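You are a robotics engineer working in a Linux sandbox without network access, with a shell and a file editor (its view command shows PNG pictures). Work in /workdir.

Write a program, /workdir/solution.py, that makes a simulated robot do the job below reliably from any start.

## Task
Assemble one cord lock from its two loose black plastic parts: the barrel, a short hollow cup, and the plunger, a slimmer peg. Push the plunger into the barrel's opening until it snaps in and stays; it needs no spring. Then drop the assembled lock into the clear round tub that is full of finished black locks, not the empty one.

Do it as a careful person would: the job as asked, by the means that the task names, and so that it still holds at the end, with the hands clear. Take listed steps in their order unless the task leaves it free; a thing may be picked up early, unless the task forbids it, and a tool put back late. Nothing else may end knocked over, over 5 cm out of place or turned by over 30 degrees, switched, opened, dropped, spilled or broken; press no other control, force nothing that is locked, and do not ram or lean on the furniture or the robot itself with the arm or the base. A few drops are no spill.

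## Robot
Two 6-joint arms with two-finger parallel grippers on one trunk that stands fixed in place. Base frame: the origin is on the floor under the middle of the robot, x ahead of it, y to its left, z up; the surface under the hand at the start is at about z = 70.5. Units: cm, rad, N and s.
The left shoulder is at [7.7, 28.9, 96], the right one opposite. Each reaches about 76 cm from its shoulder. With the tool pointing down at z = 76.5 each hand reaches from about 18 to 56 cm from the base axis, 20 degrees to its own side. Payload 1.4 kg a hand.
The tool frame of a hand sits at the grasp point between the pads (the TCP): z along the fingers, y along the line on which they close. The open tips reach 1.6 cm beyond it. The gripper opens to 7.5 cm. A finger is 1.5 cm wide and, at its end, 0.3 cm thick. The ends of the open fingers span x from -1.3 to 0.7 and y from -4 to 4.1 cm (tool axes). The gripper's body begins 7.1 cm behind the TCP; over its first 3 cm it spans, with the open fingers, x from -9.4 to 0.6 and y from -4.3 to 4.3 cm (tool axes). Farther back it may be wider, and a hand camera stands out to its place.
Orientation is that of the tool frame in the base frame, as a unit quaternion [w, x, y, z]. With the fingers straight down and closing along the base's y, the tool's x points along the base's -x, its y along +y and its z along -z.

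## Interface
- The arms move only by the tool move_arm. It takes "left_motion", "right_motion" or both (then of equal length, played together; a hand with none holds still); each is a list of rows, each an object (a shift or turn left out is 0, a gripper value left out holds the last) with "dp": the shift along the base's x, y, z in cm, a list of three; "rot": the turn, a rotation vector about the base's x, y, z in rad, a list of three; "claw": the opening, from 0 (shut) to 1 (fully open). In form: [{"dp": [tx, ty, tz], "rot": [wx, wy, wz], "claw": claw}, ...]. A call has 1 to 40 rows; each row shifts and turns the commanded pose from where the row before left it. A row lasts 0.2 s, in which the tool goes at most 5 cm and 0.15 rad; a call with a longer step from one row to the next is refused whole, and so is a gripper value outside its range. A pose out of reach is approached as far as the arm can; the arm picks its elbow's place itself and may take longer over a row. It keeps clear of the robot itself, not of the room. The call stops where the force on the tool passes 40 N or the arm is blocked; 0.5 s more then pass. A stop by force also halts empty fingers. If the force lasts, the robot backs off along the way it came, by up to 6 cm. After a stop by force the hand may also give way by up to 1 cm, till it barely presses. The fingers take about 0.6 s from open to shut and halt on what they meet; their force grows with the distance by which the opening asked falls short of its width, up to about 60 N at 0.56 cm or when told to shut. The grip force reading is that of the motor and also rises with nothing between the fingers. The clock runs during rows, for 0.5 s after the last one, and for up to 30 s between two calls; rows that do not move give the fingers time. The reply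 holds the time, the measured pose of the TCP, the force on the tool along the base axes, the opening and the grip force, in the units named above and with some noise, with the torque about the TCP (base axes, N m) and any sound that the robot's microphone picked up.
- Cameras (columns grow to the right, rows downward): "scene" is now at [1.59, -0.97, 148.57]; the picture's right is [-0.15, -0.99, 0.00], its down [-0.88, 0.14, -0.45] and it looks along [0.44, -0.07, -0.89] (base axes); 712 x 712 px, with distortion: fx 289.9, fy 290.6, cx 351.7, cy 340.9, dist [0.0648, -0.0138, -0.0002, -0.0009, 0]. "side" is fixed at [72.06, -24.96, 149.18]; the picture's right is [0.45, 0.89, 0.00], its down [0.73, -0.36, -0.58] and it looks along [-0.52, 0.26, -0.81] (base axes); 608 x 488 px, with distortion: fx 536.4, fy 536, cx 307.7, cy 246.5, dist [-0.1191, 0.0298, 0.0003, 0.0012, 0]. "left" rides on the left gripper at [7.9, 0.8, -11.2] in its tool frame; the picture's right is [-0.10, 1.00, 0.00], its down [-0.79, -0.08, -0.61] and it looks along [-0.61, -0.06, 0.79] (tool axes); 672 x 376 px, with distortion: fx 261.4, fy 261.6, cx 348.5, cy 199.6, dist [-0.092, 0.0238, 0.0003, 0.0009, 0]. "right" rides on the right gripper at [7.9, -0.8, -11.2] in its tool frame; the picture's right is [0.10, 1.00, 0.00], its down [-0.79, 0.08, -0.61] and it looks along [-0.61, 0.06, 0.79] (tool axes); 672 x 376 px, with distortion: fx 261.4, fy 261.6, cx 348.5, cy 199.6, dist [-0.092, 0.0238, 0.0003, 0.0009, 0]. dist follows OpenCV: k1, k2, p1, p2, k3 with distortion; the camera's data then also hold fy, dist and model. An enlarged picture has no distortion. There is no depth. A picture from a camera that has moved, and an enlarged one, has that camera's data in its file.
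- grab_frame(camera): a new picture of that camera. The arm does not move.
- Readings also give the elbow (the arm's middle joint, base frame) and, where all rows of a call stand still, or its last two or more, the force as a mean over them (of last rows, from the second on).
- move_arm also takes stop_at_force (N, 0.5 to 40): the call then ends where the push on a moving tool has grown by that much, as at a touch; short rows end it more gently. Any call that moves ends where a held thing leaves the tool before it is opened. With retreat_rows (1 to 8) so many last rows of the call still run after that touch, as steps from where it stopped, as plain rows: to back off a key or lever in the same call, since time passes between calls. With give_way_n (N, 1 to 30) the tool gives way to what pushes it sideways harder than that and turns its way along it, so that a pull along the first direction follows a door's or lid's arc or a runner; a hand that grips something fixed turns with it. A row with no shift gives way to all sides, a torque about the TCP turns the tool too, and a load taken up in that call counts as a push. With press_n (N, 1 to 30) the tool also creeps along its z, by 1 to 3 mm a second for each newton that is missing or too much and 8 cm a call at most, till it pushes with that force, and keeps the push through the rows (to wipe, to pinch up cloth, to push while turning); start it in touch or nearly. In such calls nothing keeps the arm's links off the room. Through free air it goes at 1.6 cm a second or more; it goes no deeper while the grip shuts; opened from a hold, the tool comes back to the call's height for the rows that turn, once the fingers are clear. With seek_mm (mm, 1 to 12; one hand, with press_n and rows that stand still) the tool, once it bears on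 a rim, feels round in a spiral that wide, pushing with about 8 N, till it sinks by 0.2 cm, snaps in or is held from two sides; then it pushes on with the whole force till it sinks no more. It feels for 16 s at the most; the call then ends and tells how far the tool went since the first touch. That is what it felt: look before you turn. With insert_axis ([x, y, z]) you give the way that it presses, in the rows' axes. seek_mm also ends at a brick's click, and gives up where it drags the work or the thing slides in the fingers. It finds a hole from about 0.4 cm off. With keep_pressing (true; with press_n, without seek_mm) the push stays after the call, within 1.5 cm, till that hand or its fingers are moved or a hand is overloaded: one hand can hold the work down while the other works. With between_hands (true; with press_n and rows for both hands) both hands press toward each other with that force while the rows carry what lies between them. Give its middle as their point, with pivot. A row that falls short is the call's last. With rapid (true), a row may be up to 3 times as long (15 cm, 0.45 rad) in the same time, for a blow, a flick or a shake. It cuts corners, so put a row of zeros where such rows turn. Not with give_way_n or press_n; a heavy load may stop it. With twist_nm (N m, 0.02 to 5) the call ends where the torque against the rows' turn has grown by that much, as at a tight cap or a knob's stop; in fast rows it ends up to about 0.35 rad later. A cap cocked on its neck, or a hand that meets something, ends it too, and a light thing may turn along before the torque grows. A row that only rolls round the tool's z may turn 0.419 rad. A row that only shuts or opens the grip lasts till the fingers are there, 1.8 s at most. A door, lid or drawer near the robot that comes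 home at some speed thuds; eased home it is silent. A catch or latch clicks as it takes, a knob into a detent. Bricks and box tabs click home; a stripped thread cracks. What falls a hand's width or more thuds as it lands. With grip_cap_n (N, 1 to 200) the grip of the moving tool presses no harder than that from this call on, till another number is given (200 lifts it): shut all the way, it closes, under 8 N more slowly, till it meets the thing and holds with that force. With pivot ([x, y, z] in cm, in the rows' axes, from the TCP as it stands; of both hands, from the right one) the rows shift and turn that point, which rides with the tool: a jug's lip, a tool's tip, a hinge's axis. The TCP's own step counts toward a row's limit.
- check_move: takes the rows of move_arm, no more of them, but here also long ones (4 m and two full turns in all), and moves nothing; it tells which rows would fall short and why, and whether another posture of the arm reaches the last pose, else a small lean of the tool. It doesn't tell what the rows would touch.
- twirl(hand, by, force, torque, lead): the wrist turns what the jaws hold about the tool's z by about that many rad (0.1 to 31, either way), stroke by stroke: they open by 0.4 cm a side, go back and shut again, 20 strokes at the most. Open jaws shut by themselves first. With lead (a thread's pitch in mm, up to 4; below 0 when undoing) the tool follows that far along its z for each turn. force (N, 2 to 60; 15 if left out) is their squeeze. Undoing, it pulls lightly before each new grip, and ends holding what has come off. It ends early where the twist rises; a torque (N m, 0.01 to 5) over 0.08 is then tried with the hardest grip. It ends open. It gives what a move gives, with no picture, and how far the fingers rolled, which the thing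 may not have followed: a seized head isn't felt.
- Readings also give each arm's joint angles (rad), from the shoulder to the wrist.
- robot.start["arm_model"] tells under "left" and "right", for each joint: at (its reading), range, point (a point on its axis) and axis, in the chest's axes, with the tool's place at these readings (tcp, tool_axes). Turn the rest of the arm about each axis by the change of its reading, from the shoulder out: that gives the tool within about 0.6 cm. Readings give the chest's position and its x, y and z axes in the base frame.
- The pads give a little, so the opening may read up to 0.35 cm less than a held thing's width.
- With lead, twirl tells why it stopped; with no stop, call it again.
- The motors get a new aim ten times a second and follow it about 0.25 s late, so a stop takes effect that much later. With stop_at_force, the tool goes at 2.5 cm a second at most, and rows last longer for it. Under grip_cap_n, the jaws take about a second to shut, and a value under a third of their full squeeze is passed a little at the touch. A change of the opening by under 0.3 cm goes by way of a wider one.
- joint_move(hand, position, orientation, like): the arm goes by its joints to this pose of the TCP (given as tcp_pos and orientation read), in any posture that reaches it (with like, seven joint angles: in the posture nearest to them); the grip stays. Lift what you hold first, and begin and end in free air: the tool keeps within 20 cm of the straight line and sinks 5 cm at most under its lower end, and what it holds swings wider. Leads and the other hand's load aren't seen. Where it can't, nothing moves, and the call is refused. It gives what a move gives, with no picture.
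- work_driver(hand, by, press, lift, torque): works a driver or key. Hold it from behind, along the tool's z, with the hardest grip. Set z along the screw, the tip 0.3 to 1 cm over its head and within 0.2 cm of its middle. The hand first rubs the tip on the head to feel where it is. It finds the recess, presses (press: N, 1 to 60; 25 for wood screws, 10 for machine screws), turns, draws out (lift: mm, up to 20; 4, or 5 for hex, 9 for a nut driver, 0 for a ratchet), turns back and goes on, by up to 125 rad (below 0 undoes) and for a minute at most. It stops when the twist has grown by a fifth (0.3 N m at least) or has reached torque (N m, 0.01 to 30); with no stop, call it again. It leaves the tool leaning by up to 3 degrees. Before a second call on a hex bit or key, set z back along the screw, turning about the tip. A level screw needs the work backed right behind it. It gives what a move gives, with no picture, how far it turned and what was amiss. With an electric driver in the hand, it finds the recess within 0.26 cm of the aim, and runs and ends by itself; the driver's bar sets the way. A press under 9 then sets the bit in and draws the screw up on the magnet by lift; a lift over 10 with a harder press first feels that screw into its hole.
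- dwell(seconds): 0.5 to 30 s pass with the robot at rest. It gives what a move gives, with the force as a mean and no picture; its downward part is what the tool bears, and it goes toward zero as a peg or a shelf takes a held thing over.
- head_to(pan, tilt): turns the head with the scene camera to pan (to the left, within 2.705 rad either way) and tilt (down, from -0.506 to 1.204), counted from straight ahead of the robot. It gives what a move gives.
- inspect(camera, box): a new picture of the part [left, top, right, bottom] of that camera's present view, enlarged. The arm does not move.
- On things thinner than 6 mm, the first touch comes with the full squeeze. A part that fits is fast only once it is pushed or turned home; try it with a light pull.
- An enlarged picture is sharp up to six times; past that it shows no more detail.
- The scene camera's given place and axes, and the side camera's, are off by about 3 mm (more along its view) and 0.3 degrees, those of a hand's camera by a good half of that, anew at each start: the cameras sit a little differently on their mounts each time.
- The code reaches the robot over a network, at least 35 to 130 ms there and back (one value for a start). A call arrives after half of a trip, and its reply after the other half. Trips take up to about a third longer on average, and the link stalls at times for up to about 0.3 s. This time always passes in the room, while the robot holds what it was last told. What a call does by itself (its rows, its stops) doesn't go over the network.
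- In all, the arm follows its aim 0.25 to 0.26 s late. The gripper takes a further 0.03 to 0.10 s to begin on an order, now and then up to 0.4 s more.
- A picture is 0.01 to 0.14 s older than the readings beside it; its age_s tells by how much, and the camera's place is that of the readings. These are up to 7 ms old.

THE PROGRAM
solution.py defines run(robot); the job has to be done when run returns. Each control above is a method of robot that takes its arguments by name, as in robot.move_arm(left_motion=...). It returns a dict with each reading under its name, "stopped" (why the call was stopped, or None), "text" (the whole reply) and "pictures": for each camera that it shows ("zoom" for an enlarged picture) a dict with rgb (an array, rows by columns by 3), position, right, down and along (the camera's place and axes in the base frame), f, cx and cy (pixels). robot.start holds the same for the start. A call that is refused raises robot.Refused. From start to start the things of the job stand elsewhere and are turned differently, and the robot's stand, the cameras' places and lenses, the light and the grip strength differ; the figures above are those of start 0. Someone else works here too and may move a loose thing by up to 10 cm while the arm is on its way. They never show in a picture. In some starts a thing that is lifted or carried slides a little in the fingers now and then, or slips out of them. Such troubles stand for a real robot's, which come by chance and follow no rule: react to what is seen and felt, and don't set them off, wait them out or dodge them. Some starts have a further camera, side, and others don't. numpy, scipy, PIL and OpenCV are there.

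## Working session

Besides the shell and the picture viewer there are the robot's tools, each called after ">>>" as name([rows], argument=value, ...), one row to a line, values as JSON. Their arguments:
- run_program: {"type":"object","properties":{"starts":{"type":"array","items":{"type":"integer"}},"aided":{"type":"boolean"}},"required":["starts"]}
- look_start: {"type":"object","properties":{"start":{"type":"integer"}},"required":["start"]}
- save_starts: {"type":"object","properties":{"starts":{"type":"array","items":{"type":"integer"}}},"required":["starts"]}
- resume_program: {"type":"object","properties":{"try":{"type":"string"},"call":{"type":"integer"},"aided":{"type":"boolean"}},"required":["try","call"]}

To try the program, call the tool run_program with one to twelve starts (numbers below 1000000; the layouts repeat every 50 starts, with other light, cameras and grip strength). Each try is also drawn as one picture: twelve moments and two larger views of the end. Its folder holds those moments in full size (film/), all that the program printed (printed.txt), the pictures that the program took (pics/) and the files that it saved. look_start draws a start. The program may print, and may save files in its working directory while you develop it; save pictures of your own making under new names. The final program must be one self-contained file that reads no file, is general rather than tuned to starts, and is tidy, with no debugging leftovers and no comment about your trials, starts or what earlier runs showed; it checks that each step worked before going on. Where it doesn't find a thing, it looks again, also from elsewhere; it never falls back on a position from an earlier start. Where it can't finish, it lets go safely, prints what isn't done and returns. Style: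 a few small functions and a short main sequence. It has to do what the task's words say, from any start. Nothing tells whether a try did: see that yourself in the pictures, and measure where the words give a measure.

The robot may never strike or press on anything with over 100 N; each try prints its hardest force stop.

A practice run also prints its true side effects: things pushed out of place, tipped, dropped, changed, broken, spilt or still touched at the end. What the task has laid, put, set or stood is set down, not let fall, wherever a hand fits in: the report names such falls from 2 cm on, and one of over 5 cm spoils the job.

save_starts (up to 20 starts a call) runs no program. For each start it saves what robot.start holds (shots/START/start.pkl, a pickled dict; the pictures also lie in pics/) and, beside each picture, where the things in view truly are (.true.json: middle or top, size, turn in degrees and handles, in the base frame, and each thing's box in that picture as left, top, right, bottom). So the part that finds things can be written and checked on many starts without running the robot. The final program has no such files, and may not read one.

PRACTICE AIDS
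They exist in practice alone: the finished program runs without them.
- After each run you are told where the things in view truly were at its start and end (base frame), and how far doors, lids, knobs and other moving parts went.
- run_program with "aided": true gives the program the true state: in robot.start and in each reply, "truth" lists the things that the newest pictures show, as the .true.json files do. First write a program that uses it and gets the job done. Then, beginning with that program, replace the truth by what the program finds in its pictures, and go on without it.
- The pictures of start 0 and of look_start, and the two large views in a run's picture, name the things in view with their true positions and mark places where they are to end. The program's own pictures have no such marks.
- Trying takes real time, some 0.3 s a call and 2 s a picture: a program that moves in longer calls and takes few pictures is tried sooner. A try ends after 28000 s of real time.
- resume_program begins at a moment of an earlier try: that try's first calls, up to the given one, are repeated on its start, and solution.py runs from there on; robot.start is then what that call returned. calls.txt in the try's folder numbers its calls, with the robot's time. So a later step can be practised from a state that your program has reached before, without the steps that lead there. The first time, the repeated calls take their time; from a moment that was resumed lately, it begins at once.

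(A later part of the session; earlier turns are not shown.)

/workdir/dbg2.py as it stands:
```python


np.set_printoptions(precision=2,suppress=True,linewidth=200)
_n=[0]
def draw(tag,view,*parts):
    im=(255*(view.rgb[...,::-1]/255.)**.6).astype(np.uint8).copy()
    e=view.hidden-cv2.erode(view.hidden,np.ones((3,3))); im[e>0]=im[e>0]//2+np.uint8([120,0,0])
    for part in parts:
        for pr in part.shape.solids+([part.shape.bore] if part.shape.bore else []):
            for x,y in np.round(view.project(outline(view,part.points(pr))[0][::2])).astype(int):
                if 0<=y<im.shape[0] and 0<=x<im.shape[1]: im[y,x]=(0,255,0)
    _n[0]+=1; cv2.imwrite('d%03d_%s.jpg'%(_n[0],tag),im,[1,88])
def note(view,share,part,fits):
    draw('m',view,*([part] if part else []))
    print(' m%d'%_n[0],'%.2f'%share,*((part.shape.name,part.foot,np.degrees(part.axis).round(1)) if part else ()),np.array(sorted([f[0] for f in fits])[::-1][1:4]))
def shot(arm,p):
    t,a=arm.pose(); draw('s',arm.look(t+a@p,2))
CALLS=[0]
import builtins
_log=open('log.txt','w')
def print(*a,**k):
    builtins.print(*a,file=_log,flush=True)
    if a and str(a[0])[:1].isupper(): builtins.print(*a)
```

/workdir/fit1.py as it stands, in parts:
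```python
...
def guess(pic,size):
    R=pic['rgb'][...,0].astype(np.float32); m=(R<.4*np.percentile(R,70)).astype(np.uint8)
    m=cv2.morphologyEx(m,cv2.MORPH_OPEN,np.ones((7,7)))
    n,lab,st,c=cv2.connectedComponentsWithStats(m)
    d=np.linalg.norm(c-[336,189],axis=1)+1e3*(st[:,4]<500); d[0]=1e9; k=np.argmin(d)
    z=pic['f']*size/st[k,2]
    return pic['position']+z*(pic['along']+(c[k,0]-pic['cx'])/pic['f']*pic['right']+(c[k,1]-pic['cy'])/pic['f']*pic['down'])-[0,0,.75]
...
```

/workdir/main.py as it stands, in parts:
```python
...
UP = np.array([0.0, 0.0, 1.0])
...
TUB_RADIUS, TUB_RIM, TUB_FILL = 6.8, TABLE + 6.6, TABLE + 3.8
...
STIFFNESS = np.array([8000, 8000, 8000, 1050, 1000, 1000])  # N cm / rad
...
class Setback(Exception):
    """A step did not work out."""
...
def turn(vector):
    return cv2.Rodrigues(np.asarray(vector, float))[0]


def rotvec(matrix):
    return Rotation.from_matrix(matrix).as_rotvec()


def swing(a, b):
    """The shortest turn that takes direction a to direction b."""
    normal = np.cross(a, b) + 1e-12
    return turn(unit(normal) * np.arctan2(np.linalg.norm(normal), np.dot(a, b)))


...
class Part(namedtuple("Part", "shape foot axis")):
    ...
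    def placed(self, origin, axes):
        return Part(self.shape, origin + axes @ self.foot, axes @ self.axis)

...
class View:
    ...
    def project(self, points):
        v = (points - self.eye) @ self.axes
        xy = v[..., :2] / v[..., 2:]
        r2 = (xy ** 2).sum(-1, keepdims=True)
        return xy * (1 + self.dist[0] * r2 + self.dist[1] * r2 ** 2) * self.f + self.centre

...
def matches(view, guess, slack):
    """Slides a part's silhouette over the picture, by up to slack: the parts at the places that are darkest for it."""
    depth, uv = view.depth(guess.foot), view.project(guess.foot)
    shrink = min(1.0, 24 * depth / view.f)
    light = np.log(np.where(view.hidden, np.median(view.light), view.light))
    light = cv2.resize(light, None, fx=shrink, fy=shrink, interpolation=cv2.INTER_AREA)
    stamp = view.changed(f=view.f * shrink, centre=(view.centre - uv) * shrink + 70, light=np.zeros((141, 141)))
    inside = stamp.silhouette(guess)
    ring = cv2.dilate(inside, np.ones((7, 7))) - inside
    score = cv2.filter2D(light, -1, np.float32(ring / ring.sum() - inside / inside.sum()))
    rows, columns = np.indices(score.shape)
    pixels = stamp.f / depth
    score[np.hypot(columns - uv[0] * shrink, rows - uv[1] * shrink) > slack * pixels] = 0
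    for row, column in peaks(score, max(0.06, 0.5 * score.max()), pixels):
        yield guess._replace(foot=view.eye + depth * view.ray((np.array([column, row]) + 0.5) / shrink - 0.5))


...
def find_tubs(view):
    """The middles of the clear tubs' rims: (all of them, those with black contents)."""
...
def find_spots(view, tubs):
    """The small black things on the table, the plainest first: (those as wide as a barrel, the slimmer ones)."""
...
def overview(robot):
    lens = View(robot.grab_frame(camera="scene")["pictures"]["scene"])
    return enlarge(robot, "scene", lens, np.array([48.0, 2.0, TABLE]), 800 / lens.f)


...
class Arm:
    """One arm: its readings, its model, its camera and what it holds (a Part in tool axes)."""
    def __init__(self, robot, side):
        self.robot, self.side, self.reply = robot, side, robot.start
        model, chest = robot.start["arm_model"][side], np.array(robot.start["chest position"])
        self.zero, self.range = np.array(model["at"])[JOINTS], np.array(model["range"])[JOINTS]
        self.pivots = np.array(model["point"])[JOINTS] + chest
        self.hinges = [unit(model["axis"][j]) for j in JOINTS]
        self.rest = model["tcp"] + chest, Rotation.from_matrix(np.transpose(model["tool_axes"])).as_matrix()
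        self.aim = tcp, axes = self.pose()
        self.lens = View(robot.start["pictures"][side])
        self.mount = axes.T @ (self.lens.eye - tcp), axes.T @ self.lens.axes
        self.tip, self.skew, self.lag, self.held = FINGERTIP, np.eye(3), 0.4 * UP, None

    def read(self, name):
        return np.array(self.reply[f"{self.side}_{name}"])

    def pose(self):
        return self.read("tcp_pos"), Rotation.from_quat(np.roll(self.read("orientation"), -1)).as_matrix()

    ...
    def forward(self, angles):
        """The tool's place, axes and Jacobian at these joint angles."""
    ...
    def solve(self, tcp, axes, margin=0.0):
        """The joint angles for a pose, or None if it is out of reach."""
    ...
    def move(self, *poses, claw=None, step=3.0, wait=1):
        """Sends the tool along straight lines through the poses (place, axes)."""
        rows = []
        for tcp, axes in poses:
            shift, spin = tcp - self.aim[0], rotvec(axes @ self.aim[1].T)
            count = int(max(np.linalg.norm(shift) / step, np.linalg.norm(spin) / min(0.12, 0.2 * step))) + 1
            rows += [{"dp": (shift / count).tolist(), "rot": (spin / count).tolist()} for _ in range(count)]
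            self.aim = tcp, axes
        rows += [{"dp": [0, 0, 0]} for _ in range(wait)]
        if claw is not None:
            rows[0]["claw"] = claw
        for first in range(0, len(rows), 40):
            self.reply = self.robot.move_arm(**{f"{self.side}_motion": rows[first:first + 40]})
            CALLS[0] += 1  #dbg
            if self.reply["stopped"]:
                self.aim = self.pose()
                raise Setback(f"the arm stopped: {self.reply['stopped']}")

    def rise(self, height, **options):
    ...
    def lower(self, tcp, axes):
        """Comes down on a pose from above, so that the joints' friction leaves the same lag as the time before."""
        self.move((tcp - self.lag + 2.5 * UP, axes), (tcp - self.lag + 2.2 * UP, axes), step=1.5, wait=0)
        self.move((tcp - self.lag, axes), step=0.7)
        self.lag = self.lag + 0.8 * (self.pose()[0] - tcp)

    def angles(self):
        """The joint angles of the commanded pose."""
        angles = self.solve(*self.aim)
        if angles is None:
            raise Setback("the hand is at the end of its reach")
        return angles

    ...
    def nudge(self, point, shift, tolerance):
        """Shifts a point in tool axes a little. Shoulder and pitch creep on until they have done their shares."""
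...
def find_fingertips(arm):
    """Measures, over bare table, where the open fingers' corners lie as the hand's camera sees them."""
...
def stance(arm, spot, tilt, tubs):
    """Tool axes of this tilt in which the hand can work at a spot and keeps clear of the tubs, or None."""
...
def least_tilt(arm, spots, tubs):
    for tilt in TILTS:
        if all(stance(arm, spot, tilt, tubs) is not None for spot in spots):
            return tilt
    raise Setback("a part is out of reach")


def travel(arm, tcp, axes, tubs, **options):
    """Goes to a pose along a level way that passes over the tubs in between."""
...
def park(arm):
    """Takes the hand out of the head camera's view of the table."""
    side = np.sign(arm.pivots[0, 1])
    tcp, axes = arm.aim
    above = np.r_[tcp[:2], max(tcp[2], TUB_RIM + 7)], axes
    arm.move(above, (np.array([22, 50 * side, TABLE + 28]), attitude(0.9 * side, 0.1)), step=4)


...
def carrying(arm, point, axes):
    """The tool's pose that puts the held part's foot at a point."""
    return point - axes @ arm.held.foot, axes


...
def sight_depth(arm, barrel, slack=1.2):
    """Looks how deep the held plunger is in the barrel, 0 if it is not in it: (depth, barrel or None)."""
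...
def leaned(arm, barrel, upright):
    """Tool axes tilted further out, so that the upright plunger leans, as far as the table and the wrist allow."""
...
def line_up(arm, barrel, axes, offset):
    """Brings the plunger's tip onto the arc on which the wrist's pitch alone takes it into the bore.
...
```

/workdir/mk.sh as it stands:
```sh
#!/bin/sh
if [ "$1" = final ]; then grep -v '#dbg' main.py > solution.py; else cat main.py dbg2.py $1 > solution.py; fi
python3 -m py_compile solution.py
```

```bash
cd /workdir; cat -n main.py | sed -n 420,900p
```

```text
   420	def fingertip_ray(view, corner):
   421	    """The direction in which the camera sees the end of the finger that should lie at this corner."""
   422	    left, top = np.int32(view.project(corner)) - [40, 30]
   423	    patch = view.light[top:top + 70, left:left + 80]
   424	    dark = patch < (np.percentile(patch, 3) + np.percentile(patch, 70)) / 2
   425	    labels = cv2.connectedComponents(dark.astype(np.uint8))[1]
   426	    finger = labels == np.bincount(labels[-1], dark[-1]).argmax()
   427	    end = np.flatnonzero(finger.any(1))[0]
   428	    return unit(view.ray(np.array([left + np.nonzero(finger[end:end + 7])[1].mean(), top + end - 0.5])))
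   429	
   430	
   431	def find_fingertips(arm):
   432	    """Measures, over bare table, where the open fingers' corners lie as the hand's camera sees them."""
   433	    for place in ([36, 38], [42, 44], [38, 30]):
   434	        arm.move((np.r_[place, TABLE + 16], attitude(0, 0.2)), claw=1.0, step=4, wait=2)
   435	        view = arm.look(arm.pose()[0] + arm.pose()[1] @ FINGERTIP, 3.5)
   436	        tcp, axes = view.tool
   437	        rows, sides = [], []
   438	        for side in (1, -1):
   439	            corner = tcp + axes @ (FINGERTIP + [0, side * (arm.read("gripper_width") / 2 + 0.16), 0])
   440	            ray = fingertip_ray(view, corner)
   441	            rows.extend(np.eye(3) - np.outer(ray, ray))
   442	            sides.extend(rows[-3:] @ (view.eye - corner))
   443	        shift = np.linalg.lstsq(rows, sides, rcond=None)[0]
   444	        print("tip", axes.T @ shift, np.abs(rows @ shift - sides).max())  #dbg
   445	        if np.linalg.norm(shift) < 0.55 and np.abs(rows @ shift - sides).max() < 0.03:
   446	            arm.tip = FINGERTIP + axes.T @ shift
   447	            return
   448	
   449	
   450	def stance(arm, spot, tilt, tubs):
   451	    """Tool axes of this tilt in which the hand can work at a spot and keeps clear of the tubs, or None."""
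   452	    for swerve in (0, .3, -.3, .6, -.6, .9, -.9):
   453	        yaw = arm.bearing(spot) + swerve
   454	        axes, ahead = attitude(yaw, tilt) @ arm.skew, heading(yaw)
   455	        poses = [(spot + shift - axes @ arm.tip, axes) for shift in (0.9 * ahead, -ahead, 8 * UP)]
   456	        clear = all(apart(tub, spot - back * ahead) > TUB_RADIUS + 3.5 for tub in tubs for back in (8, 12, 16))
   457	        if clear and all(arm.solve(*pose, margin=0.08) is not None for pose in poses):
   458	            return axes
   459	    return None
   460	
   461	
   462	def least_tilt(arm, spots, tubs):
   463	    for tilt in TILTS:
   464	        if all(stance(arm, spot, tilt, tubs) is not None for spot in spots):
   465	            return tilt
   466	    raise Setback("a part is out of reach")
   467	
   468	
   469	def travel(arm, tcp, axes, tubs, **options):
   470	    """Goes to a pose along a level way that passes over the tubs in between."""
   471	    here = arm.aim[0]
   472	    way = [point - back * pose[:, 2] for point, pose in ((here, arm.aim[1]), (tcp, axes)) for back in (0, 16)]
   473	    way += [a + share * (b - a) for a, b in zip(way[:2], way[2:]) for share in (.25, .5, .75)]
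   474	    near = any(apart(point, tub) < TUB_RADIUS + 5 for point in way for tub in tubs)
   475	    height = max(here[2], tcp[2], TUB_RIM + 5.5 if near else 0)
   476	    arm.move((np.r_[here[:2], height], arm.aim[1]), (np.r_[tcp[:2], height], axes), (tcp, axes), **options)
   477	
   478	
   479	def park(arm):
   480	    """Takes the hand out of the head camera's view of the table."""
   481	    side = np.sign(arm.pivots[0, 1])
   482	    tcp, axes = arm.aim
   483	    above = np.r_[tcp[:2], max(tcp[2], TUB_RIM + 7)], axes
   484	    arm.move(above, (np.array([22, 50 * side, TABLE + 28]), attitude(0.9 * side, 0.1)), step=4)
   485	
   486	
   487	# ---------------------------------------------------------------- the steps
   488	
   489	def take_plunger(arm, spot, barrel_spot, tubs):
   490	    """Grips the standing plunger by its head and lifts it."""
   491	    tilt = least_tilt(arm, [spot], tubs)
   492	    axes = stance(arm, spot, tilt, tubs)
   493	    travel(arm, spot + 2 * UP - axes @ (arm.tip + [0, 0, 4]), axes, tubs, claw=1.0)
   494	    guess = Part(PLUNGER, spot - LENGTH / 2 * UP, UP)
   495	    plunger = measure(arm.look(spot, 3), [guess], slack=3)
   496	    if plunger is None:
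   497	        raise Setback("the plunger does not stand where it was seen")
   498	    arm.skew = axes.T @ swing(UP, plunger.axis) @ axes
   499	    tilt = least_tilt(arm, [plunger.at(GRIP_HEIGHT), barrel_spot], tubs)
   500	    axes = stance(arm, plunger.at(GRIP_HEIGHT), tilt, tubs)
   501	    arm.move(claw=0.33)
   502	    for clearance in (1.3,) + (0,) * 7:
   503	        arm.lower(plunger.at(GRIP_HEIGHT + clearance) - axes @ arm.tip, axes)
   504	        view = arm.look(plunger.at(0.9), 5.5)
   505	        plunger = measure(view, [plunger], slack=1.2)
   506	        if plunger is None:
   507	            raise Setback("the plunger has gone from under the fingers")
   508	        error = view.tool[0] + view.tool[1] @ arm.tip - plunger.at(GRIP_HEIGHT)
   509	        print("grip error", error, "lag", arm.lag, "tilt", tilt)  #dbg
   510	        if np.hypot(*error[:2]) < 0.16 and abs(error[2]) < 0.11:
   511	            break
   512	    else:
   513	        raise Setback("the fingers do not come to rest at the plunger's head")
   514	    arm.move(claw=0, wait=6)
   515	    arm.held = plunger.relative(*view.tool)
   516	    arm.rise(3.5, step=1)
   517	    check_grip(arm)
   518	    return tilt
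   519	
   520	
   521	def check_grip(arm, view=None):
   522	    """Measures anew how the part sits in the fingers."""
   523	    if arm.read("gripper_width") < 0.4:
   524	        arm.held = None
   525	        raise Setback("the fingers are empty")
   526	    view = view or arm.look(arm.held.placed(*arm.pose()).at(0.7), 5.5)
   527	    part = measure(view, [arm.held.placed(*view.tool)], slack=0.8)
   528	    if part is None:
   529	        raise Setback("the part has turned in the fingers")
   530	    arm.held = part.relative(*view.tool)
   531	    print(" held", arm.held.foot, arm.held.axis, "width", arm.read("gripper_width"))  #dbg
   532	
   533	
   534	def carrying(arm, point, axes):
   535	    """The tool's pose that puts the held part's foot at a point."""
   536	    return point - axes @ arm.held.foot, axes
   537	
   538	
   539	def sight_barrel(arm, barrel, slack, zoom=5):
   540	    """Measures the barrel past the held plunger: (barrel or None, view)."""
   541	    view = arm.look(barrel.at(LENGTH), zoom)
   542	    return measure(view.without(arm.held.placed(*view.tool)), [barrel], slack), view
   543	
   544	
   545	def sight_depth(arm, barrel, slack=1.2):
   546	    """Looks how deep the held plunger is in the barrel, 0 if it is not in it: (depth, barrel or None)."""
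   547	    barrel, view = sight_barrel(arm, barrel, slack)
   548	    if barrel is None:
   549	        return 0, None
   550	    share, plunger = fit(view.without(barrel), arm.held.placed(*view.tool), sway=0.03)
   551	    axis, sight = unit(barrel.axis + plunger.axis), unit(plunger.foot - view.eye)
   552	    gap = plunger.at(LENGTH) - barrel.at(LENGTH / 2)
   553	    height, far, aside = np.linalg.solve(np.transpose([axis, sight, unit(np.cross(sight, axis))]), gap)
   554	    draw('d', view.without(barrel), plunger)  #dbg
   555	    print("depth %.3f far %.3f aside %.3f share %.2f" % (1.5 * LENGTH - height, far, aside, share), "angle %.1f" % np.degrees(np.arccos(barrel.axis @ plunger.axis)), plunger.relative(*view.tool).at(LENGTH) - arm.held.at(LENGTH))  #dbg
   556	    return 1.5 * LENGTH - height if share > 0.3 and abs(far) < 0.45 and abs(aside) < 0.15 else 0, barrel
   557	
   558	
   559	def leaned(arm, barrel, upright):
   560	    """Tool axes tilted further out, so that the upright plunger leans, as far as the table and the wrist allow."""
   561	    room = STEEPEST - np.arccos(-upright[:, 2] @ barrel.axis)
   562	    for lean in np.linspace(np.clip(room, 0, LEAN), 0, 4):
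   563	        axes = turn(-lean * upright[:, 1]) @ upright
   564	        if arm.solve(*carrying(arm, barrel.at(LENGTH), axes), margin=0.08) is not None:
   565	            print("lean", lean)  #dbg
   566	            return axes
   567	    raise Setback("the barrel is out of reach with this grip")
   568	
   569	
   570	def line_up(arm, barrel, axes, offset):
   571	    """Brings the plunger's tip onto the arc on which the wrist's pitch alone takes it into the bore.
   572	
   573	    Gives the barrel, the arc's direction and the distance along it. The aim lies by offset beyond the bore's middle.
   574	    """
   575	    outward = unit(np.cross(axes[:, 1], barrel.axis))
   576	    arm.lower(*carrying(arm, barrel.at(LENGTH + 0.9) + 0.7 * outward, axes))
   577	    for _ in range(40):
   578	        barrel, view = sight_barrel(arm, barrel, slack=1.2)
   579	        if barrel is None:
   580	            raise Setback("the barrel has gone from under the plunger")
   581	        check_grip(arm, view.without(barrel))
   582	        way = unit(arm.strokes(arm.held.foot)[:, 1])
   583	        side = unit(np.cross(way, UP))
   584	        miss = barrel.at(LENGTH) + offset * outward - arm.held.placed(*view.tool).foot
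   585	        ahead = miss @ barrel.axis / (way @ barrel.axis)
   586	        rest = miss - ahead * way
   587	        print("entry ahead %.3f radial %.3f side %.3f" % (ahead, rest @ outward, rest @ side), "calls", CALLS[0], arm.held.foot)  #dbg
   588	        in_line = ahead < 0.6 and abs(rest @ outward) < 0.1
   589	        if in_line and abs(rest @ side) < 0.04:
   590	            return barrel, way, ahead
   591	        arm.nudge(arm.held.foot, rest @ side * side if in_line else miss - 0.42 * way, np.array([0.07, 0.15]))
   592	    raise Setback("the plunger does not come to rest over the bore")
   593	
   594	
   595	def press(arm, force, up):
   596	    """Pushes the held part straight down and eases off again: each joint's aim is set ahead by what it will give."""
   597	    angles = arm.angles()
   598	    _, axes, jacobian = arm.forward(angles)
   599	    give = -force * jacobian.T @ np.r_[up, np.cross(axes @ arm.held.foot, up)] / STIFFNESS
   600	    try:
   601	        arm.move(*[arm.forward(angles + share * give)[:2] for share in (.25, .5, .75, 1)], step=0.5, wait=2)
   602	        print("pressed", force, arm.read("wrist_force"), arm.reply.get("heard"))  #dbg
   603	        arm.move(*[arm.forward(angles + share * give)[:2] for share in (.5, 0)], step=1)
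   604	    except Setback:  # the arm gave up pushing by itself and rests where it is
   605	        print("press stopped", arm.reply["stopped"], arm.reply.get("heard"))  #dbg
   606	        pass
   607	
   608	
   609	def insert(arm, barrel, axes, offset):
   610	    """One go at putting the plunger's tip into the bore, setting it upright there and snapping it in."""
   611	    upright = swing(axes @ arm.held.axis, barrel.axis) @ axes
   612	    barrel, way, ahead = line_up(arm, barrel, leaned(arm, barrel, upright), offset)
   613	    up = barrel.axis
   614	    arm.nudge(arm.held.foot, (ahead - 0.35 / way[2]) * way, np.array([np.inf, 0.05]))
   615	    depth, barrel = sight_depth(arm, barrel)
   616	    if depth < 0.12:
   617	        return
   618	    straighten = swing(arm.pose()[1] @ arm.held.axis, up)
   619	    arm.move(carrying(arm, arm.held.placed(*arm.aim).foot - 0.3 * up, straighten @ arm.aim[1]), step=0.25)
   620	    depth, barrel = sight_depth(arm, barrel)
   621	    for force in (8, 13, 20):
   622	        if depth > 0.25:
   623	            press(arm, force, up)
   624	            depth, barrel = sight_depth(arm, barrel)
   625	        if depth > SEAT - 0.04:
   626	            return
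   627	
   628	
   629	def holds_lock(arm):
   630	    """Whether the barrel hangs on the held plunger, fully seated."""
   631	    barrel = Part(BARREL, arm.held.at(SEAT - LENGTH), arm.held.axis).placed(*arm.pose())
   632	    return sight_depth(arm, barrel, slack=0.5)[0] > SEAT - 0.06
   633	
   634	
   635	def assemble(arm, spot, tilt, tubs):
   636	    """Puts the held plunger into the barrel at this spot, snaps it in and lifts the lock."""
   637	    axes = stance(arm, spot, tilt, tubs)
   638	    if axes is None:
   639	        raise Setback("the barrel is out of reach with this grip")
   640	    travel(arm, *carrying(arm, spot + 3.5 * UP, axes), tubs)
   641	    barrel = Part(BARREL, spot - LENGTH / 2 * UP, UP)
   642	    for offset in (0, 0, -0.15, 0.15, 0, -0.25, 0.25, 0):
   643	        barrel = sight_barrel(arm, barrel, slack=3, zoom=3)[0]
   644	        if barrel is None:
   645	            raise Setback("the barrel does not stand where it was seen")
   646	        insert(arm, barrel, axes, offset)
   647	        arm.rise(3, step=0.7)
   648	        if holds_lock(arm):
   649	            return
   650	        check_grip(arm)
   651	        print("MISS", offset)  #dbg
   652	    raise Setback("the plunger does not snap in")
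   653	
   654	
   655	def deliver(arm, tub, tubs):
   656	    """Carries the lock over the tub, lowers it onto the finished locks and lets go."""
   657	    bottom = arm.held.at(SEAT - LENGTH)
   658	    spot = np.r_[tub[:2], TUB_FILL + 2]
   659	    axes = stance(arm, spot, least_tilt(arm, [spot], []), [])
   660	    travel(arm, tub + 2.5 * UP - axes @ bottom, axes, tubs)
   661	    full = find_tubs(overview(arm.robot))[1]
   662	    print("tubs again", full, tub)  #dbg
   663	    if not any(apart(tub, other) < 2 for other in full):
   664	        raise Setback("the tub is not under the hand")
   665	    if arm.read("gripper_width") < 0.4:
   666	        arm.held = None
   667	        raise Setback("the lock has slipped from the fingers")
   668	    arm.move((np.r_[tub[:2], TUB_FILL] - axes @ bottom, axes), step=1)
   669	    shot(arm, bottom)  #dbg
   670	    arm.move(claw=0.4, wait=4)
   671	    shot(arm, bottom)  #dbg
   672	    arm.held = None
   673	    arm.rise(8, step=2)
   674	
   675	
   676	def run(robot):
   677	    arm, idle = Arm(robot, "left"), Arm(robot, "right")
   678	    park(idle)
   679	    robot.head_to(pan=0, tilt=1.05)
   680	    find_fingertips(arm)
   681	    locked = False
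   682	    for attempt in range(4):
   683	        try:
   684	            park(arm)
   685	            view = overview(robot)
   686	            tubs, full = find_tubs(view)
   687	            wide, slim = find_spots(view, tubs)
   688	            if arm.held is None:
   689	                if not slim or not wide or locked:
   690	                    raise Setback("not found")
   691	                tilt = take_plunger(arm, slim[0], wide[0], tubs)
   692	            if not locked:
   693	                assemble(arm, wide[0], tilt, tubs)
   694	                locked = True
   695	            deliver(arm, full[0], tubs)
   696	            print("DONE")
   697	            break
   698	        except Setback as why:
   699	            print("SETBACK", why, arm.reply["time_s"])
   700	            arm.rise(3, step=1)
   701	    park(arm)
   702	    overview(robot)  #dbg
```

```bash
cd /workdir; ls runs | tail -5; ls runs/023 2>/dev/null | head -30; ls runs/*023* | head -30; cat e_x.py; cat off.py
```

```text
023_start6
023_start7
023_start8
023_start9
024_start2
runs/023_start0:
calls.txt
d001_m.jpg
d002_m.jpg
d003_m.jpg
d004_m.jpg
d005_m.jpg
d006_m.jpg
d007_m.jpg
d008_m.jpg
d009_m.jpg
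d010_m.jpg
d011_m.jpg
d012_m.jpg
d013_m.jpg
d014_m.jpg
d015_m.jpg
d016_m.jpg
d017_m.jpg
d018_m.jpg
d019_m.jpg
d020_m.jpg
d021_m.jpg
d022_m.jpg
d023_m.jpg
d024_m.jpg
d025_m.jpg
d026_m.jpg
d027_m.jpg
d028_m.jpg

def run(robot):
    arm = Arm(robot, "left")
    park(arm)
    axes=attitude(-.4,.7); t=np.array([61.,7,98.5])
    try: arm.move((t,axes),(t-22*UP,axes))
    except Setback as e: print("E",e)
    print("T",arm.reply["text"][:420], arm.reply["stopped"], arm.aim[0], arm.pose()[0], list(arm.reply))
    arm.aim=arm.pose(); p=arm.pose()[0]
    arm.move((p-[10,0,0],arm.aim[1]),wait=3); print("T",arm.pose()[0]-p)
import json,glob,cv2,numpy as np
from main import *
import main
main.note=lambda *a:None
np.set_printoptions(precision=3,suppress=True,linewidth=200)
def load(f):
    d=json.load(open(f[:-4]+'.json')); d['rgb']=cv2.imread(f)[...,::-1].copy(); return View(d)
def big(view,parts,box=None,k=4,g=.6):
    im=(255*(view.rgb[...,::-1]/255.)**g).astype(np.uint8)
    c=view.project(parts[0].at(.75)).astype(int); r=box or 110
    x0,y0=max(c[0]-r,0),max(c[1]-r,0)
    im=cv2.resize(im[y0:y0+2*r,x0:x0+2*r],None,fx=k,fy=k,interpolation=cv2.INTER_CUBIC)
    for part in parts:
        for pr in part.shape.solids+([part.shape.bore] if part.shape.bore else []):
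            for x,y in (view.project(outline(view,part.points(pr))[0][::2])-[x0,y0]+.5)*k-.5:
                cv2.circle(im,(int(round(x)),int(round(y))),1,(0,255,0),-1)
    out=np.zeros((2*r*k,2*r*k,3),np.uint8); out[:im.shape[0],:im.shape[1]]=im
    return out
```

```bash
cd /workdir; for s in 9 12; do echo == $s; head -20 runs/023_start$s/calls.txt | cut -c1-260; head -30 runs/023_start$s/log.txt; done; ls runs/023_start9 | tail -12
```

```text
== 9
1 3.0 s move_arm
2 4.4 s head_to
3 7.0 s move_arm
4 7.1 s inspect
5 9.8 s move_arm
6 9.9 s grab_frame
7 10.1 s inspect
8 15.7 s move_arm
9 15.8 s inspect
10 16.7 s move_arm
11 21.0 s move_arm
12 21.1 s grab_frame
13 21.3 s inspect
14 28.3 s move_arm
15 28.4 s inspect
16 29.8 s move_arm
17 31.2 s move_arm
18 32.9 s move_arm
19 33.0 s inspect
20 34.4 s move_arm
tip [ 0.03 -0.12  0.04] 0.006977793546714774
spot [35.55  9.75 71.25] core -1.56 flank -1.47 around -0.04
spot [58.8  -4.8  71.25] core -1.50 flank -0.40 around 0.02
spot [27.6  -6.3  71.25] core -1.45 flank -1.04 around -0.76
spot [ 81.45 -38.55  71.25] core -1.45 flank -1.30 around -0.92
 m1 0.00 []
SETBACK the plunger does not stand where it was seen 15.7
spot [35.55  9.75 71.25] core -1.56 flank -1.48 around -0.04
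spot [58.8  -4.8  71.25] core -1.50 flank -0.40 around 0.03
spot [27.6  -6.15 71.25] core -1.44 flank -1.17 around -0.73
spot [ 81.45 -38.55  71.25] core -1.45 flank -1.29 around -0.91
spot [28.5  31.95 71.25] core -1.22 flank -0.85 around -0.76
 m2 1.00 plunger [59.85 -5.84 70.57] [ 1.   1.2 57.3] []
 m3 0.94 plunger [59.69 -5.59 70.63] [ 0.6  2.4 57.2] []
grip error [-1.16  1.52 -0.81] lag [-1.01  1.37 -1.26] tilt 0.7
 m4 0.90 plunger [59.6  -5.75 70.64] [ 0.5  2.7 57.2] []
grip error [-0.16  0.65 -0.79] lag [-1.14  1.75 -1.89] tilt 0.7
 m5 0.89 plunger [59.65 -5.65 70.67] [ 0.1  2.6 57.2] []
grip error [-0.31  0.02 -0.76] lag [-1.3   1.78 -2.48] tilt 0.7
 m6 0.93 plunger [59.75 -5.64 70.64] [-0.   2.7 57.2] []
grip error [-0.17 -0.04 -0.29] lag [-1.3   1.75 -2.73] tilt 0.7
 m7 0.92 plunger [59.65 -5.71 70.66] [ 0.   2.8 57.2] []
grip error [ 0.03 -0.15  0.05] lag [-1.3   1.54 -2.7 ] tilt 0.7
 m8 0.98 plunger [59.69 -5.99 70.73] [-0.6  4.2 57.1] []
 held [ 1.27 -0.19  2.42] [-0.6   0.02 -0.8 ] width 0.93
 m9 0.38 barrel [35.54  9.48 70.76] [ 0.  -0.1 57.3] []
SETBACK the barrel does not stand where it was seen 52.3
spot [35.4   9.75 71.25] core -1.55 flank -1.46 around -0.04
spot [27.6  -6.15 71.25] core -1.44 flank -1.17 around -0.73
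spot [ 81.45 -38.55  71.25] core -1.46 flank -1.30 around -0.92
== 12
1 2.8 s move_arm
2 4.1 s head_to
3 6.7 s move_arm
4 6.7 s inspect
5 9.3 s move_arm
6 9.4 s grab_frame
7 9.4 s inspect
8 14.6 s move_arm
9 14.7 s inspect
10 15.5 s move_arm
11 19.7 s move_arm
12 19.8 s grab_frame
13 19.8 s inspect
14 26.6 s move_arm
15 26.6 s inspect
16 27.9 s move_arm
17 29.2 s move_arm
18 30.8 s move_arm
19 30.8 s inspect
20 32.2 s move_arm
tip [ 0.24 -0.06 -0.22] 0.005947818284959605
spot [34.35  6.6  71.25] core -1.57 flank -1.42 around -0.04
spot [59.25 -0.3  71.25] core -1.40 flank -0.47 around 0.01
spot [28.05 -3.6  71.25] core -1.41 flank -1.05 around -0.72
spot [ 81.6  -33.45  71.25] core -1.48 flank -1.28 around -0.93
spot [ 81.6  -35.1   71.25] core -1.55 flank -1.20 around -1.10
 m1 0.00 []
SETBACK the plunger does not stand where it was seen 14.6
spot [34.35  6.6  71.25] core -1.57 flank -1.42 around -0.04
spot [59.1  -0.3  71.25] core -1.44 flank -0.38 around 0.01
spot [28.05 -3.6  71.25] core -1.41 flank -1.05 around -0.72
spot [ 81.6  -33.75  71.25] core -1.49 flank -1.25 around -0.94
 m2 0.98 plunger [59.82 -0.77 70.8 ] [-1.7 -1.5 57.3] []
 m3 0.94 plunger [59.65 -0.87 70.79] [-2.1 -1.6 57.2] []
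grip error [-1.38  2.22 -0.67] lag [-1.25  1.71 -1.14] tilt 0.6
 m4 0.75 plunger [60.17 -1.13 70.96] [-2.7 -1.8 57.2] []
grip error [-0.39  0.45 -0.75] lag [-1.19  1.83 -1.56] tilt 0.6
 m5 0.71 plunger [60.18 -1.16 71.03] [-2.9 -1.8 57.2] []
grip error [-0.16  0.28 -0.75] lag [-1.34  2.01 -2.08] tilt 0.6
 m6 0.81 plunger [60.27 -1.2  70.97] [-3.7 -1.3 57.2] []
grip error [-0.07  0.09 -0.22] lag [-1.34  2.02 -2.26] tilt 0.6
 m7 0.83 plunger [60.3  -1.17 70.99] [-3.6 -1.4 57.2] []
grip error [-0.03  0.   -0.03] lag [-1.38  2.02 -2.23] tilt 0.6
 m8 0.84 plunger [60.25 -1.17 71.06] [-4.  -1.9 57.1] []
 held [ 1.18 -0.03  2.  ] [-0.53 -0.04 -0.85] width 0.92
 m9 0.26 barrel [33.73  6.97 68.8 ] [-0.4 -0.3 57.3] [0.25 0.  ]
SETBACK the barrel does not stand where it was seen 49.3
spot [34.35  6.6  71.25] core -1.56 flank -1.42 around -0.04
spot [48.9  42.6  71.25] core -0.90 flank -0.64 around -0.16
spot [28.05 -3.6  71.25] core -1.38 flank -1.05 around -0.72
d018_m.jpg
d019_m.jpg
d020_d.jpg
d021_m.jpg
d022_d.jpg
d023_m.jpg
film
film.png
log.txt
pics
printed.txt
solution.py
```

```bash
cd /workdir; cat > e_x.py <<'E'

def run(robot):
    arm, idle = Arm(robot, "left"), Arm(robot, "right")
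    park(idle)
    robot.head_to(pan=0, tilt=1.05)
    find_fingertips(arm)
    park(arm)
    view = overview(robot)
    tubs, full = find_tubs(view)
    wide, slim = find_spots(view, tubs)
    spot=slim[0]
    tilt = least_tilt(arm, [spot], tubs)
    axes = stance(arm, spot, tilt, tubs)
    print("T", tilt, arm.aim[0], arm.pose()[0])
    travel(arm, spot + 2 * UP - axes @ (arm.tip + [0, 0, 4]), axes, tubs, claw=1.0)
    print("T",arm.reply["text"], arm.reply["stopped"], arm.aim[0], arm.pose()[0], list(arm.reply))
    p=arm.pose()[0]
    arm.move((arm.aim[0]-[10,0,0],arm.aim[1]),wait=3); print("T",arm.pose()[0]-p, arm.reply["text"][:200])
E
./mk.sh e_x.py
```

```text
(no output)
```

>>> run_program(starts=[9])

```text
start 9: the program ran to its end; ended at 18 s after 9 calls; force stops 0; side effects: none; picture: runs/025_start9/film.png
truly, at the start (base frame, cm): lock barrel middle [36.0, 9.6, 71.2], turned -129.0 degrees; tub of cord locks middle [38.6, -12.1, 73.8], turned 90.0 degrees; empty clear tub middle [61.2, -20.5, 73.8], turned -90.0 degrees; lock plunger middle [59.5, -5.0, 71.2], turned -90.0 degrees; bag of springs middle [40.4, -45.2, 71.7]
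truly, at the end (base frame, cm): lock barrel middle [36.0, 9.6, 71.2], turned -129.0 degrees; tub of cord locks middle [38.6, -12.1, 73.8], turned 90.0 degrees; lock plunger middle [59.5, -5.0, 71.2], turned -90.0 degrees; bag of springs middle [40.4, -45.2, 71.7]; empty clear tub middle [61.2, -20.5, 73.8], turned -90.0 degrees; tally count key middle [45.6, -67.7, 72.6], slid to -0.0 (shut 0.0, open 0.2); tally counter middle [47.0, -68.5, 71.5], turned -90.0 degrees
truly, parts that move: tally count key slides from 0 (shut) to 2 (open) mm: -0 at the start, -0 to -0 on the way, -0 at the end; tally reset key slides from 0 (shut) to 2 (open) mm: -0 at the start, -0 to -0 on the way, -0 at the end
T 0.65 [22.  50.  98.5] [22.1  49.52 98.22]
T time_s: 15.5
left_tcp_pos: [55.29, -1.28, 98.95]
left_orientation: [0.308, 0.248, 0.914, -0.09]
left_wrist_force: [-4.7, 3.3, -1.1]
left_moment: [-0.05, -0.08, 0.08]
left_gripper_width: 7.5
left_grip_force: 0.1
left_joint angles: [0.565, 1.035, 0.0, 0.314, 1.14, 1.581, 0.031]
left_elbow: [26.89, 16.81, 109.51]
left hand out of reach, approached as far as the arm can: row 23 (row 23: the arm can't take that pose from this posture; short by 1.9 cm and 0.052 rad)
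right_tcp_pos: [21.95, -50.0, 98.49]
right_orientation: [0.046, 0.436, 0.899, -0.025]
right_wrist_force: [-1.9, 2.6, -0.8]
right_moment: [-0.05, -0.01, -0.01]
right_gripper_width: 7.5
right_grip_force: 0.1
right_joint angles: [-0.895, 0.009, 0.0, 1.785, 1.243, 1.578, 0.009]
right_elbow: [7.42, -31.7, 122.41]
left joints allow a turn about the tool's z of: [2.094, -2.094]
chest position: [-0.01, 0.01, 96.01]
chest axes: [[1.0, 0.0, 0.0], [0.0, 1.0, 0.0], [0.0, 0.0, 1.0]]
head pan, tilt: [0.002, 1.051] None [56.4  -3.07 78.09] [55.29 -1.28 98.95] ['stopped', 'text', 'time_s', 'left_tcp_pos', 'left_orientation', 'left_wrist_force', 'left_moment', 'left_gripper_width', 'left_grip_force', 'left_joint angles', 'left_elbow', 'left hand out of reach, approached as far as the arm can', 'right_tcp_pos', 'right_orientation', 'right_wrist_force', 'right_moment', 'right_gripper_width', 'right_grip_force', 'right_joint angles', 'right_elbow', "left joints allow a turn about the tool's z of", 'chest position', 'chest axes', 'head pan, tilt', 'pictures']
T [-9.95  0.02 -1.09] time_s: 17.6
left_tcp_pos: [45.34, -1.26, 97.86]
left_orientation: [0.292, 0.256, 0.917, -0.09]
left_wrist_force: [4.5, -3.1, 1.8]
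left_mean force: [5.54, -4.45, 1.78]
left_moment: [0.01, 0.05, -0.1]
```

```bash
cd /workdir; cp main.py main_v2.py; python3 - <<'E'
s=open('main.py').read()
def rep(a,b):
    global s
    assert s.count(a)==1,(s.count(a),a)
    s=s.replace(a,b)
rep('''            if self.reply["stopped"]:
                self.aim = self.pose()
                raise Setback(f"the arm stopped: {self.reply['stopped']}")
''','''            self.snapped |= "snap" in str(self.reply.get("heard"))
            if self.reply.get("heard"): print("HEARD", self.reply["heard"], self.reply["time_s"])  #dbg
            if self.reply["stopped"] or "out of reach" in self.reply["text"]:
                self.aim = self.pose()
                raise Setback(f"the arm stopped: {self.reply['stopped'] or 'out of reach'}")
''')
rep('''0.4 * UP, None
''','''0.4 * UP, None
        self.snapped = False
''')
rep('''    def angles(self):
        """The joint angles of the commanded pose."""
        angles = self.solve(*self.aim)
''','''    def angles(self, pose=None):
        """The joint angles of a pose, or of the commanded one."""
        angles = self.solve(*(pose or self.aim))
''')
rep('''    height = max(here[2], tcp[2], TUB_RIM + 5.5 if near else 0)
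    arm.move((np.r_[here[:2], height], arm.aim[1]), (np.r_[tcp[:2], height], axes), (tcp, axes), **options)
''','''    least = TUB_RIM + 5.5 if near else min(here[2], tcp[2])
    arm.move((np.r_[here[:2], max(here[2], least)], arm.aim[1]), (np.r_[tcp[:2], max(tcp[2], least)], axes), (tcp, axes), **options)
''')
rep('''    depth, uv = view.depth(guess.foot), view.project(guess.foot)
''','''    depth, uv = view.depth(guess.foot), view.project(guess.foot)
    if depth < 5 or np.abs(uv - view.centre).max() > 3 * view.f:
        return
''')
a=s.index('def press(arm'); b=s.index('def holds_lock')
s=s[:a]+'''def pushing(arm, pose, force):
    """The aim at which the held part's foot pushes with this force: each joint is set ahead by what it will give."""
    angles = arm.angles(pose)
    _, axes, jacobian = arm.forward(angles)
    return arm.forward(angles + jacobian.T @ np.r_[force, np.cross(axes @ arm.held.foot, force)] / STIFFNESS)[:2]


def press(arm, pose, force):
    """Pushes the held part down on what it rests on, and eases off again."""
    try:
        arm.move(*[pushing(arm, pose, share * force) for share in (.5, .75, 1)], step=0.5, wait=2)
        print("pressed", force, arm.read("wrist_force"), arm.reply.get("heard"))  #dbg
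        arm.move(*[pushing(arm, pose, share * force) for share in (.5, 0)], step=1)
    except Setback:  # the arm gave up pushing by itself and rests where it is
        print("Press stopped", arm.reply["stopped"], arm.reply.get("heard"))  #dbg
        pass


def insert(arm, barrel, axes, offset):
    """One go at putting the plunger's tip into the bore, setting it upright there and snapping it in."""
    upright = swing(axes @ arm.held.axis, barrel.axis) @ axes
    barrel, way, ahead = line_up(arm, barrel, leaned(arm, barrel, upright), offset)
    up = barrel.axis
    arm.nudge(arm.held.foot, (ahead - 0.35 / way[2]) * way, np.array([np.inf, 0.05]))
    depth, barrel = sight_depth(arm, barrel)
    if depth < 0.12:
        return
    spin = rotvec(swing(arm.pose()[1] @ arm.held.axis, up))
    foot, shares = arm.held.placed(*arm.aim).foot, np.linspace(0.2, 1, 5)
    poses = [carrying(arm, foot - 0.2 * share * up, turn(share * spin) @ arm.aim[1]) for share in shares]
    arm.move(*[pushing(arm, pose, -min(3, 6 * share) * up) for pose, share in zip(poses, shares)], step=0.25)
    for force in (8, 12, 18):
        depth, barrel = sight_depth(arm, barrel)
        if depth < 0.25 or arm.snapped:
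            return
        press(arm, poses[-1], -force * up)


'''+s[b:]
rep('''        insert(arm, barrel, axes, offset)
''','''        arm.floor = barrel.foot[2]
        insert(arm, barrel, axes, offset)
''')
rep('''    arm.move((np.r_[tub[:2], TUB_FILL] - axes @ bottom, axes), step=1)
''','''    arm.lower(np.r_[tub[:2], arm.floor + 5.2] - axes @ bottom, axes)
    print("release", arm.pose()[0] + arm.pose()[1] @ bottom, arm.floor)  #dbg
''')
rep('''    arm.move(claw=0.4, wait=4)
''','''    arm.move(claw=0.25, wait=5)
''')
open('main.py','w').write(s)
E
./mk.sh
```

```text
(no output)
```

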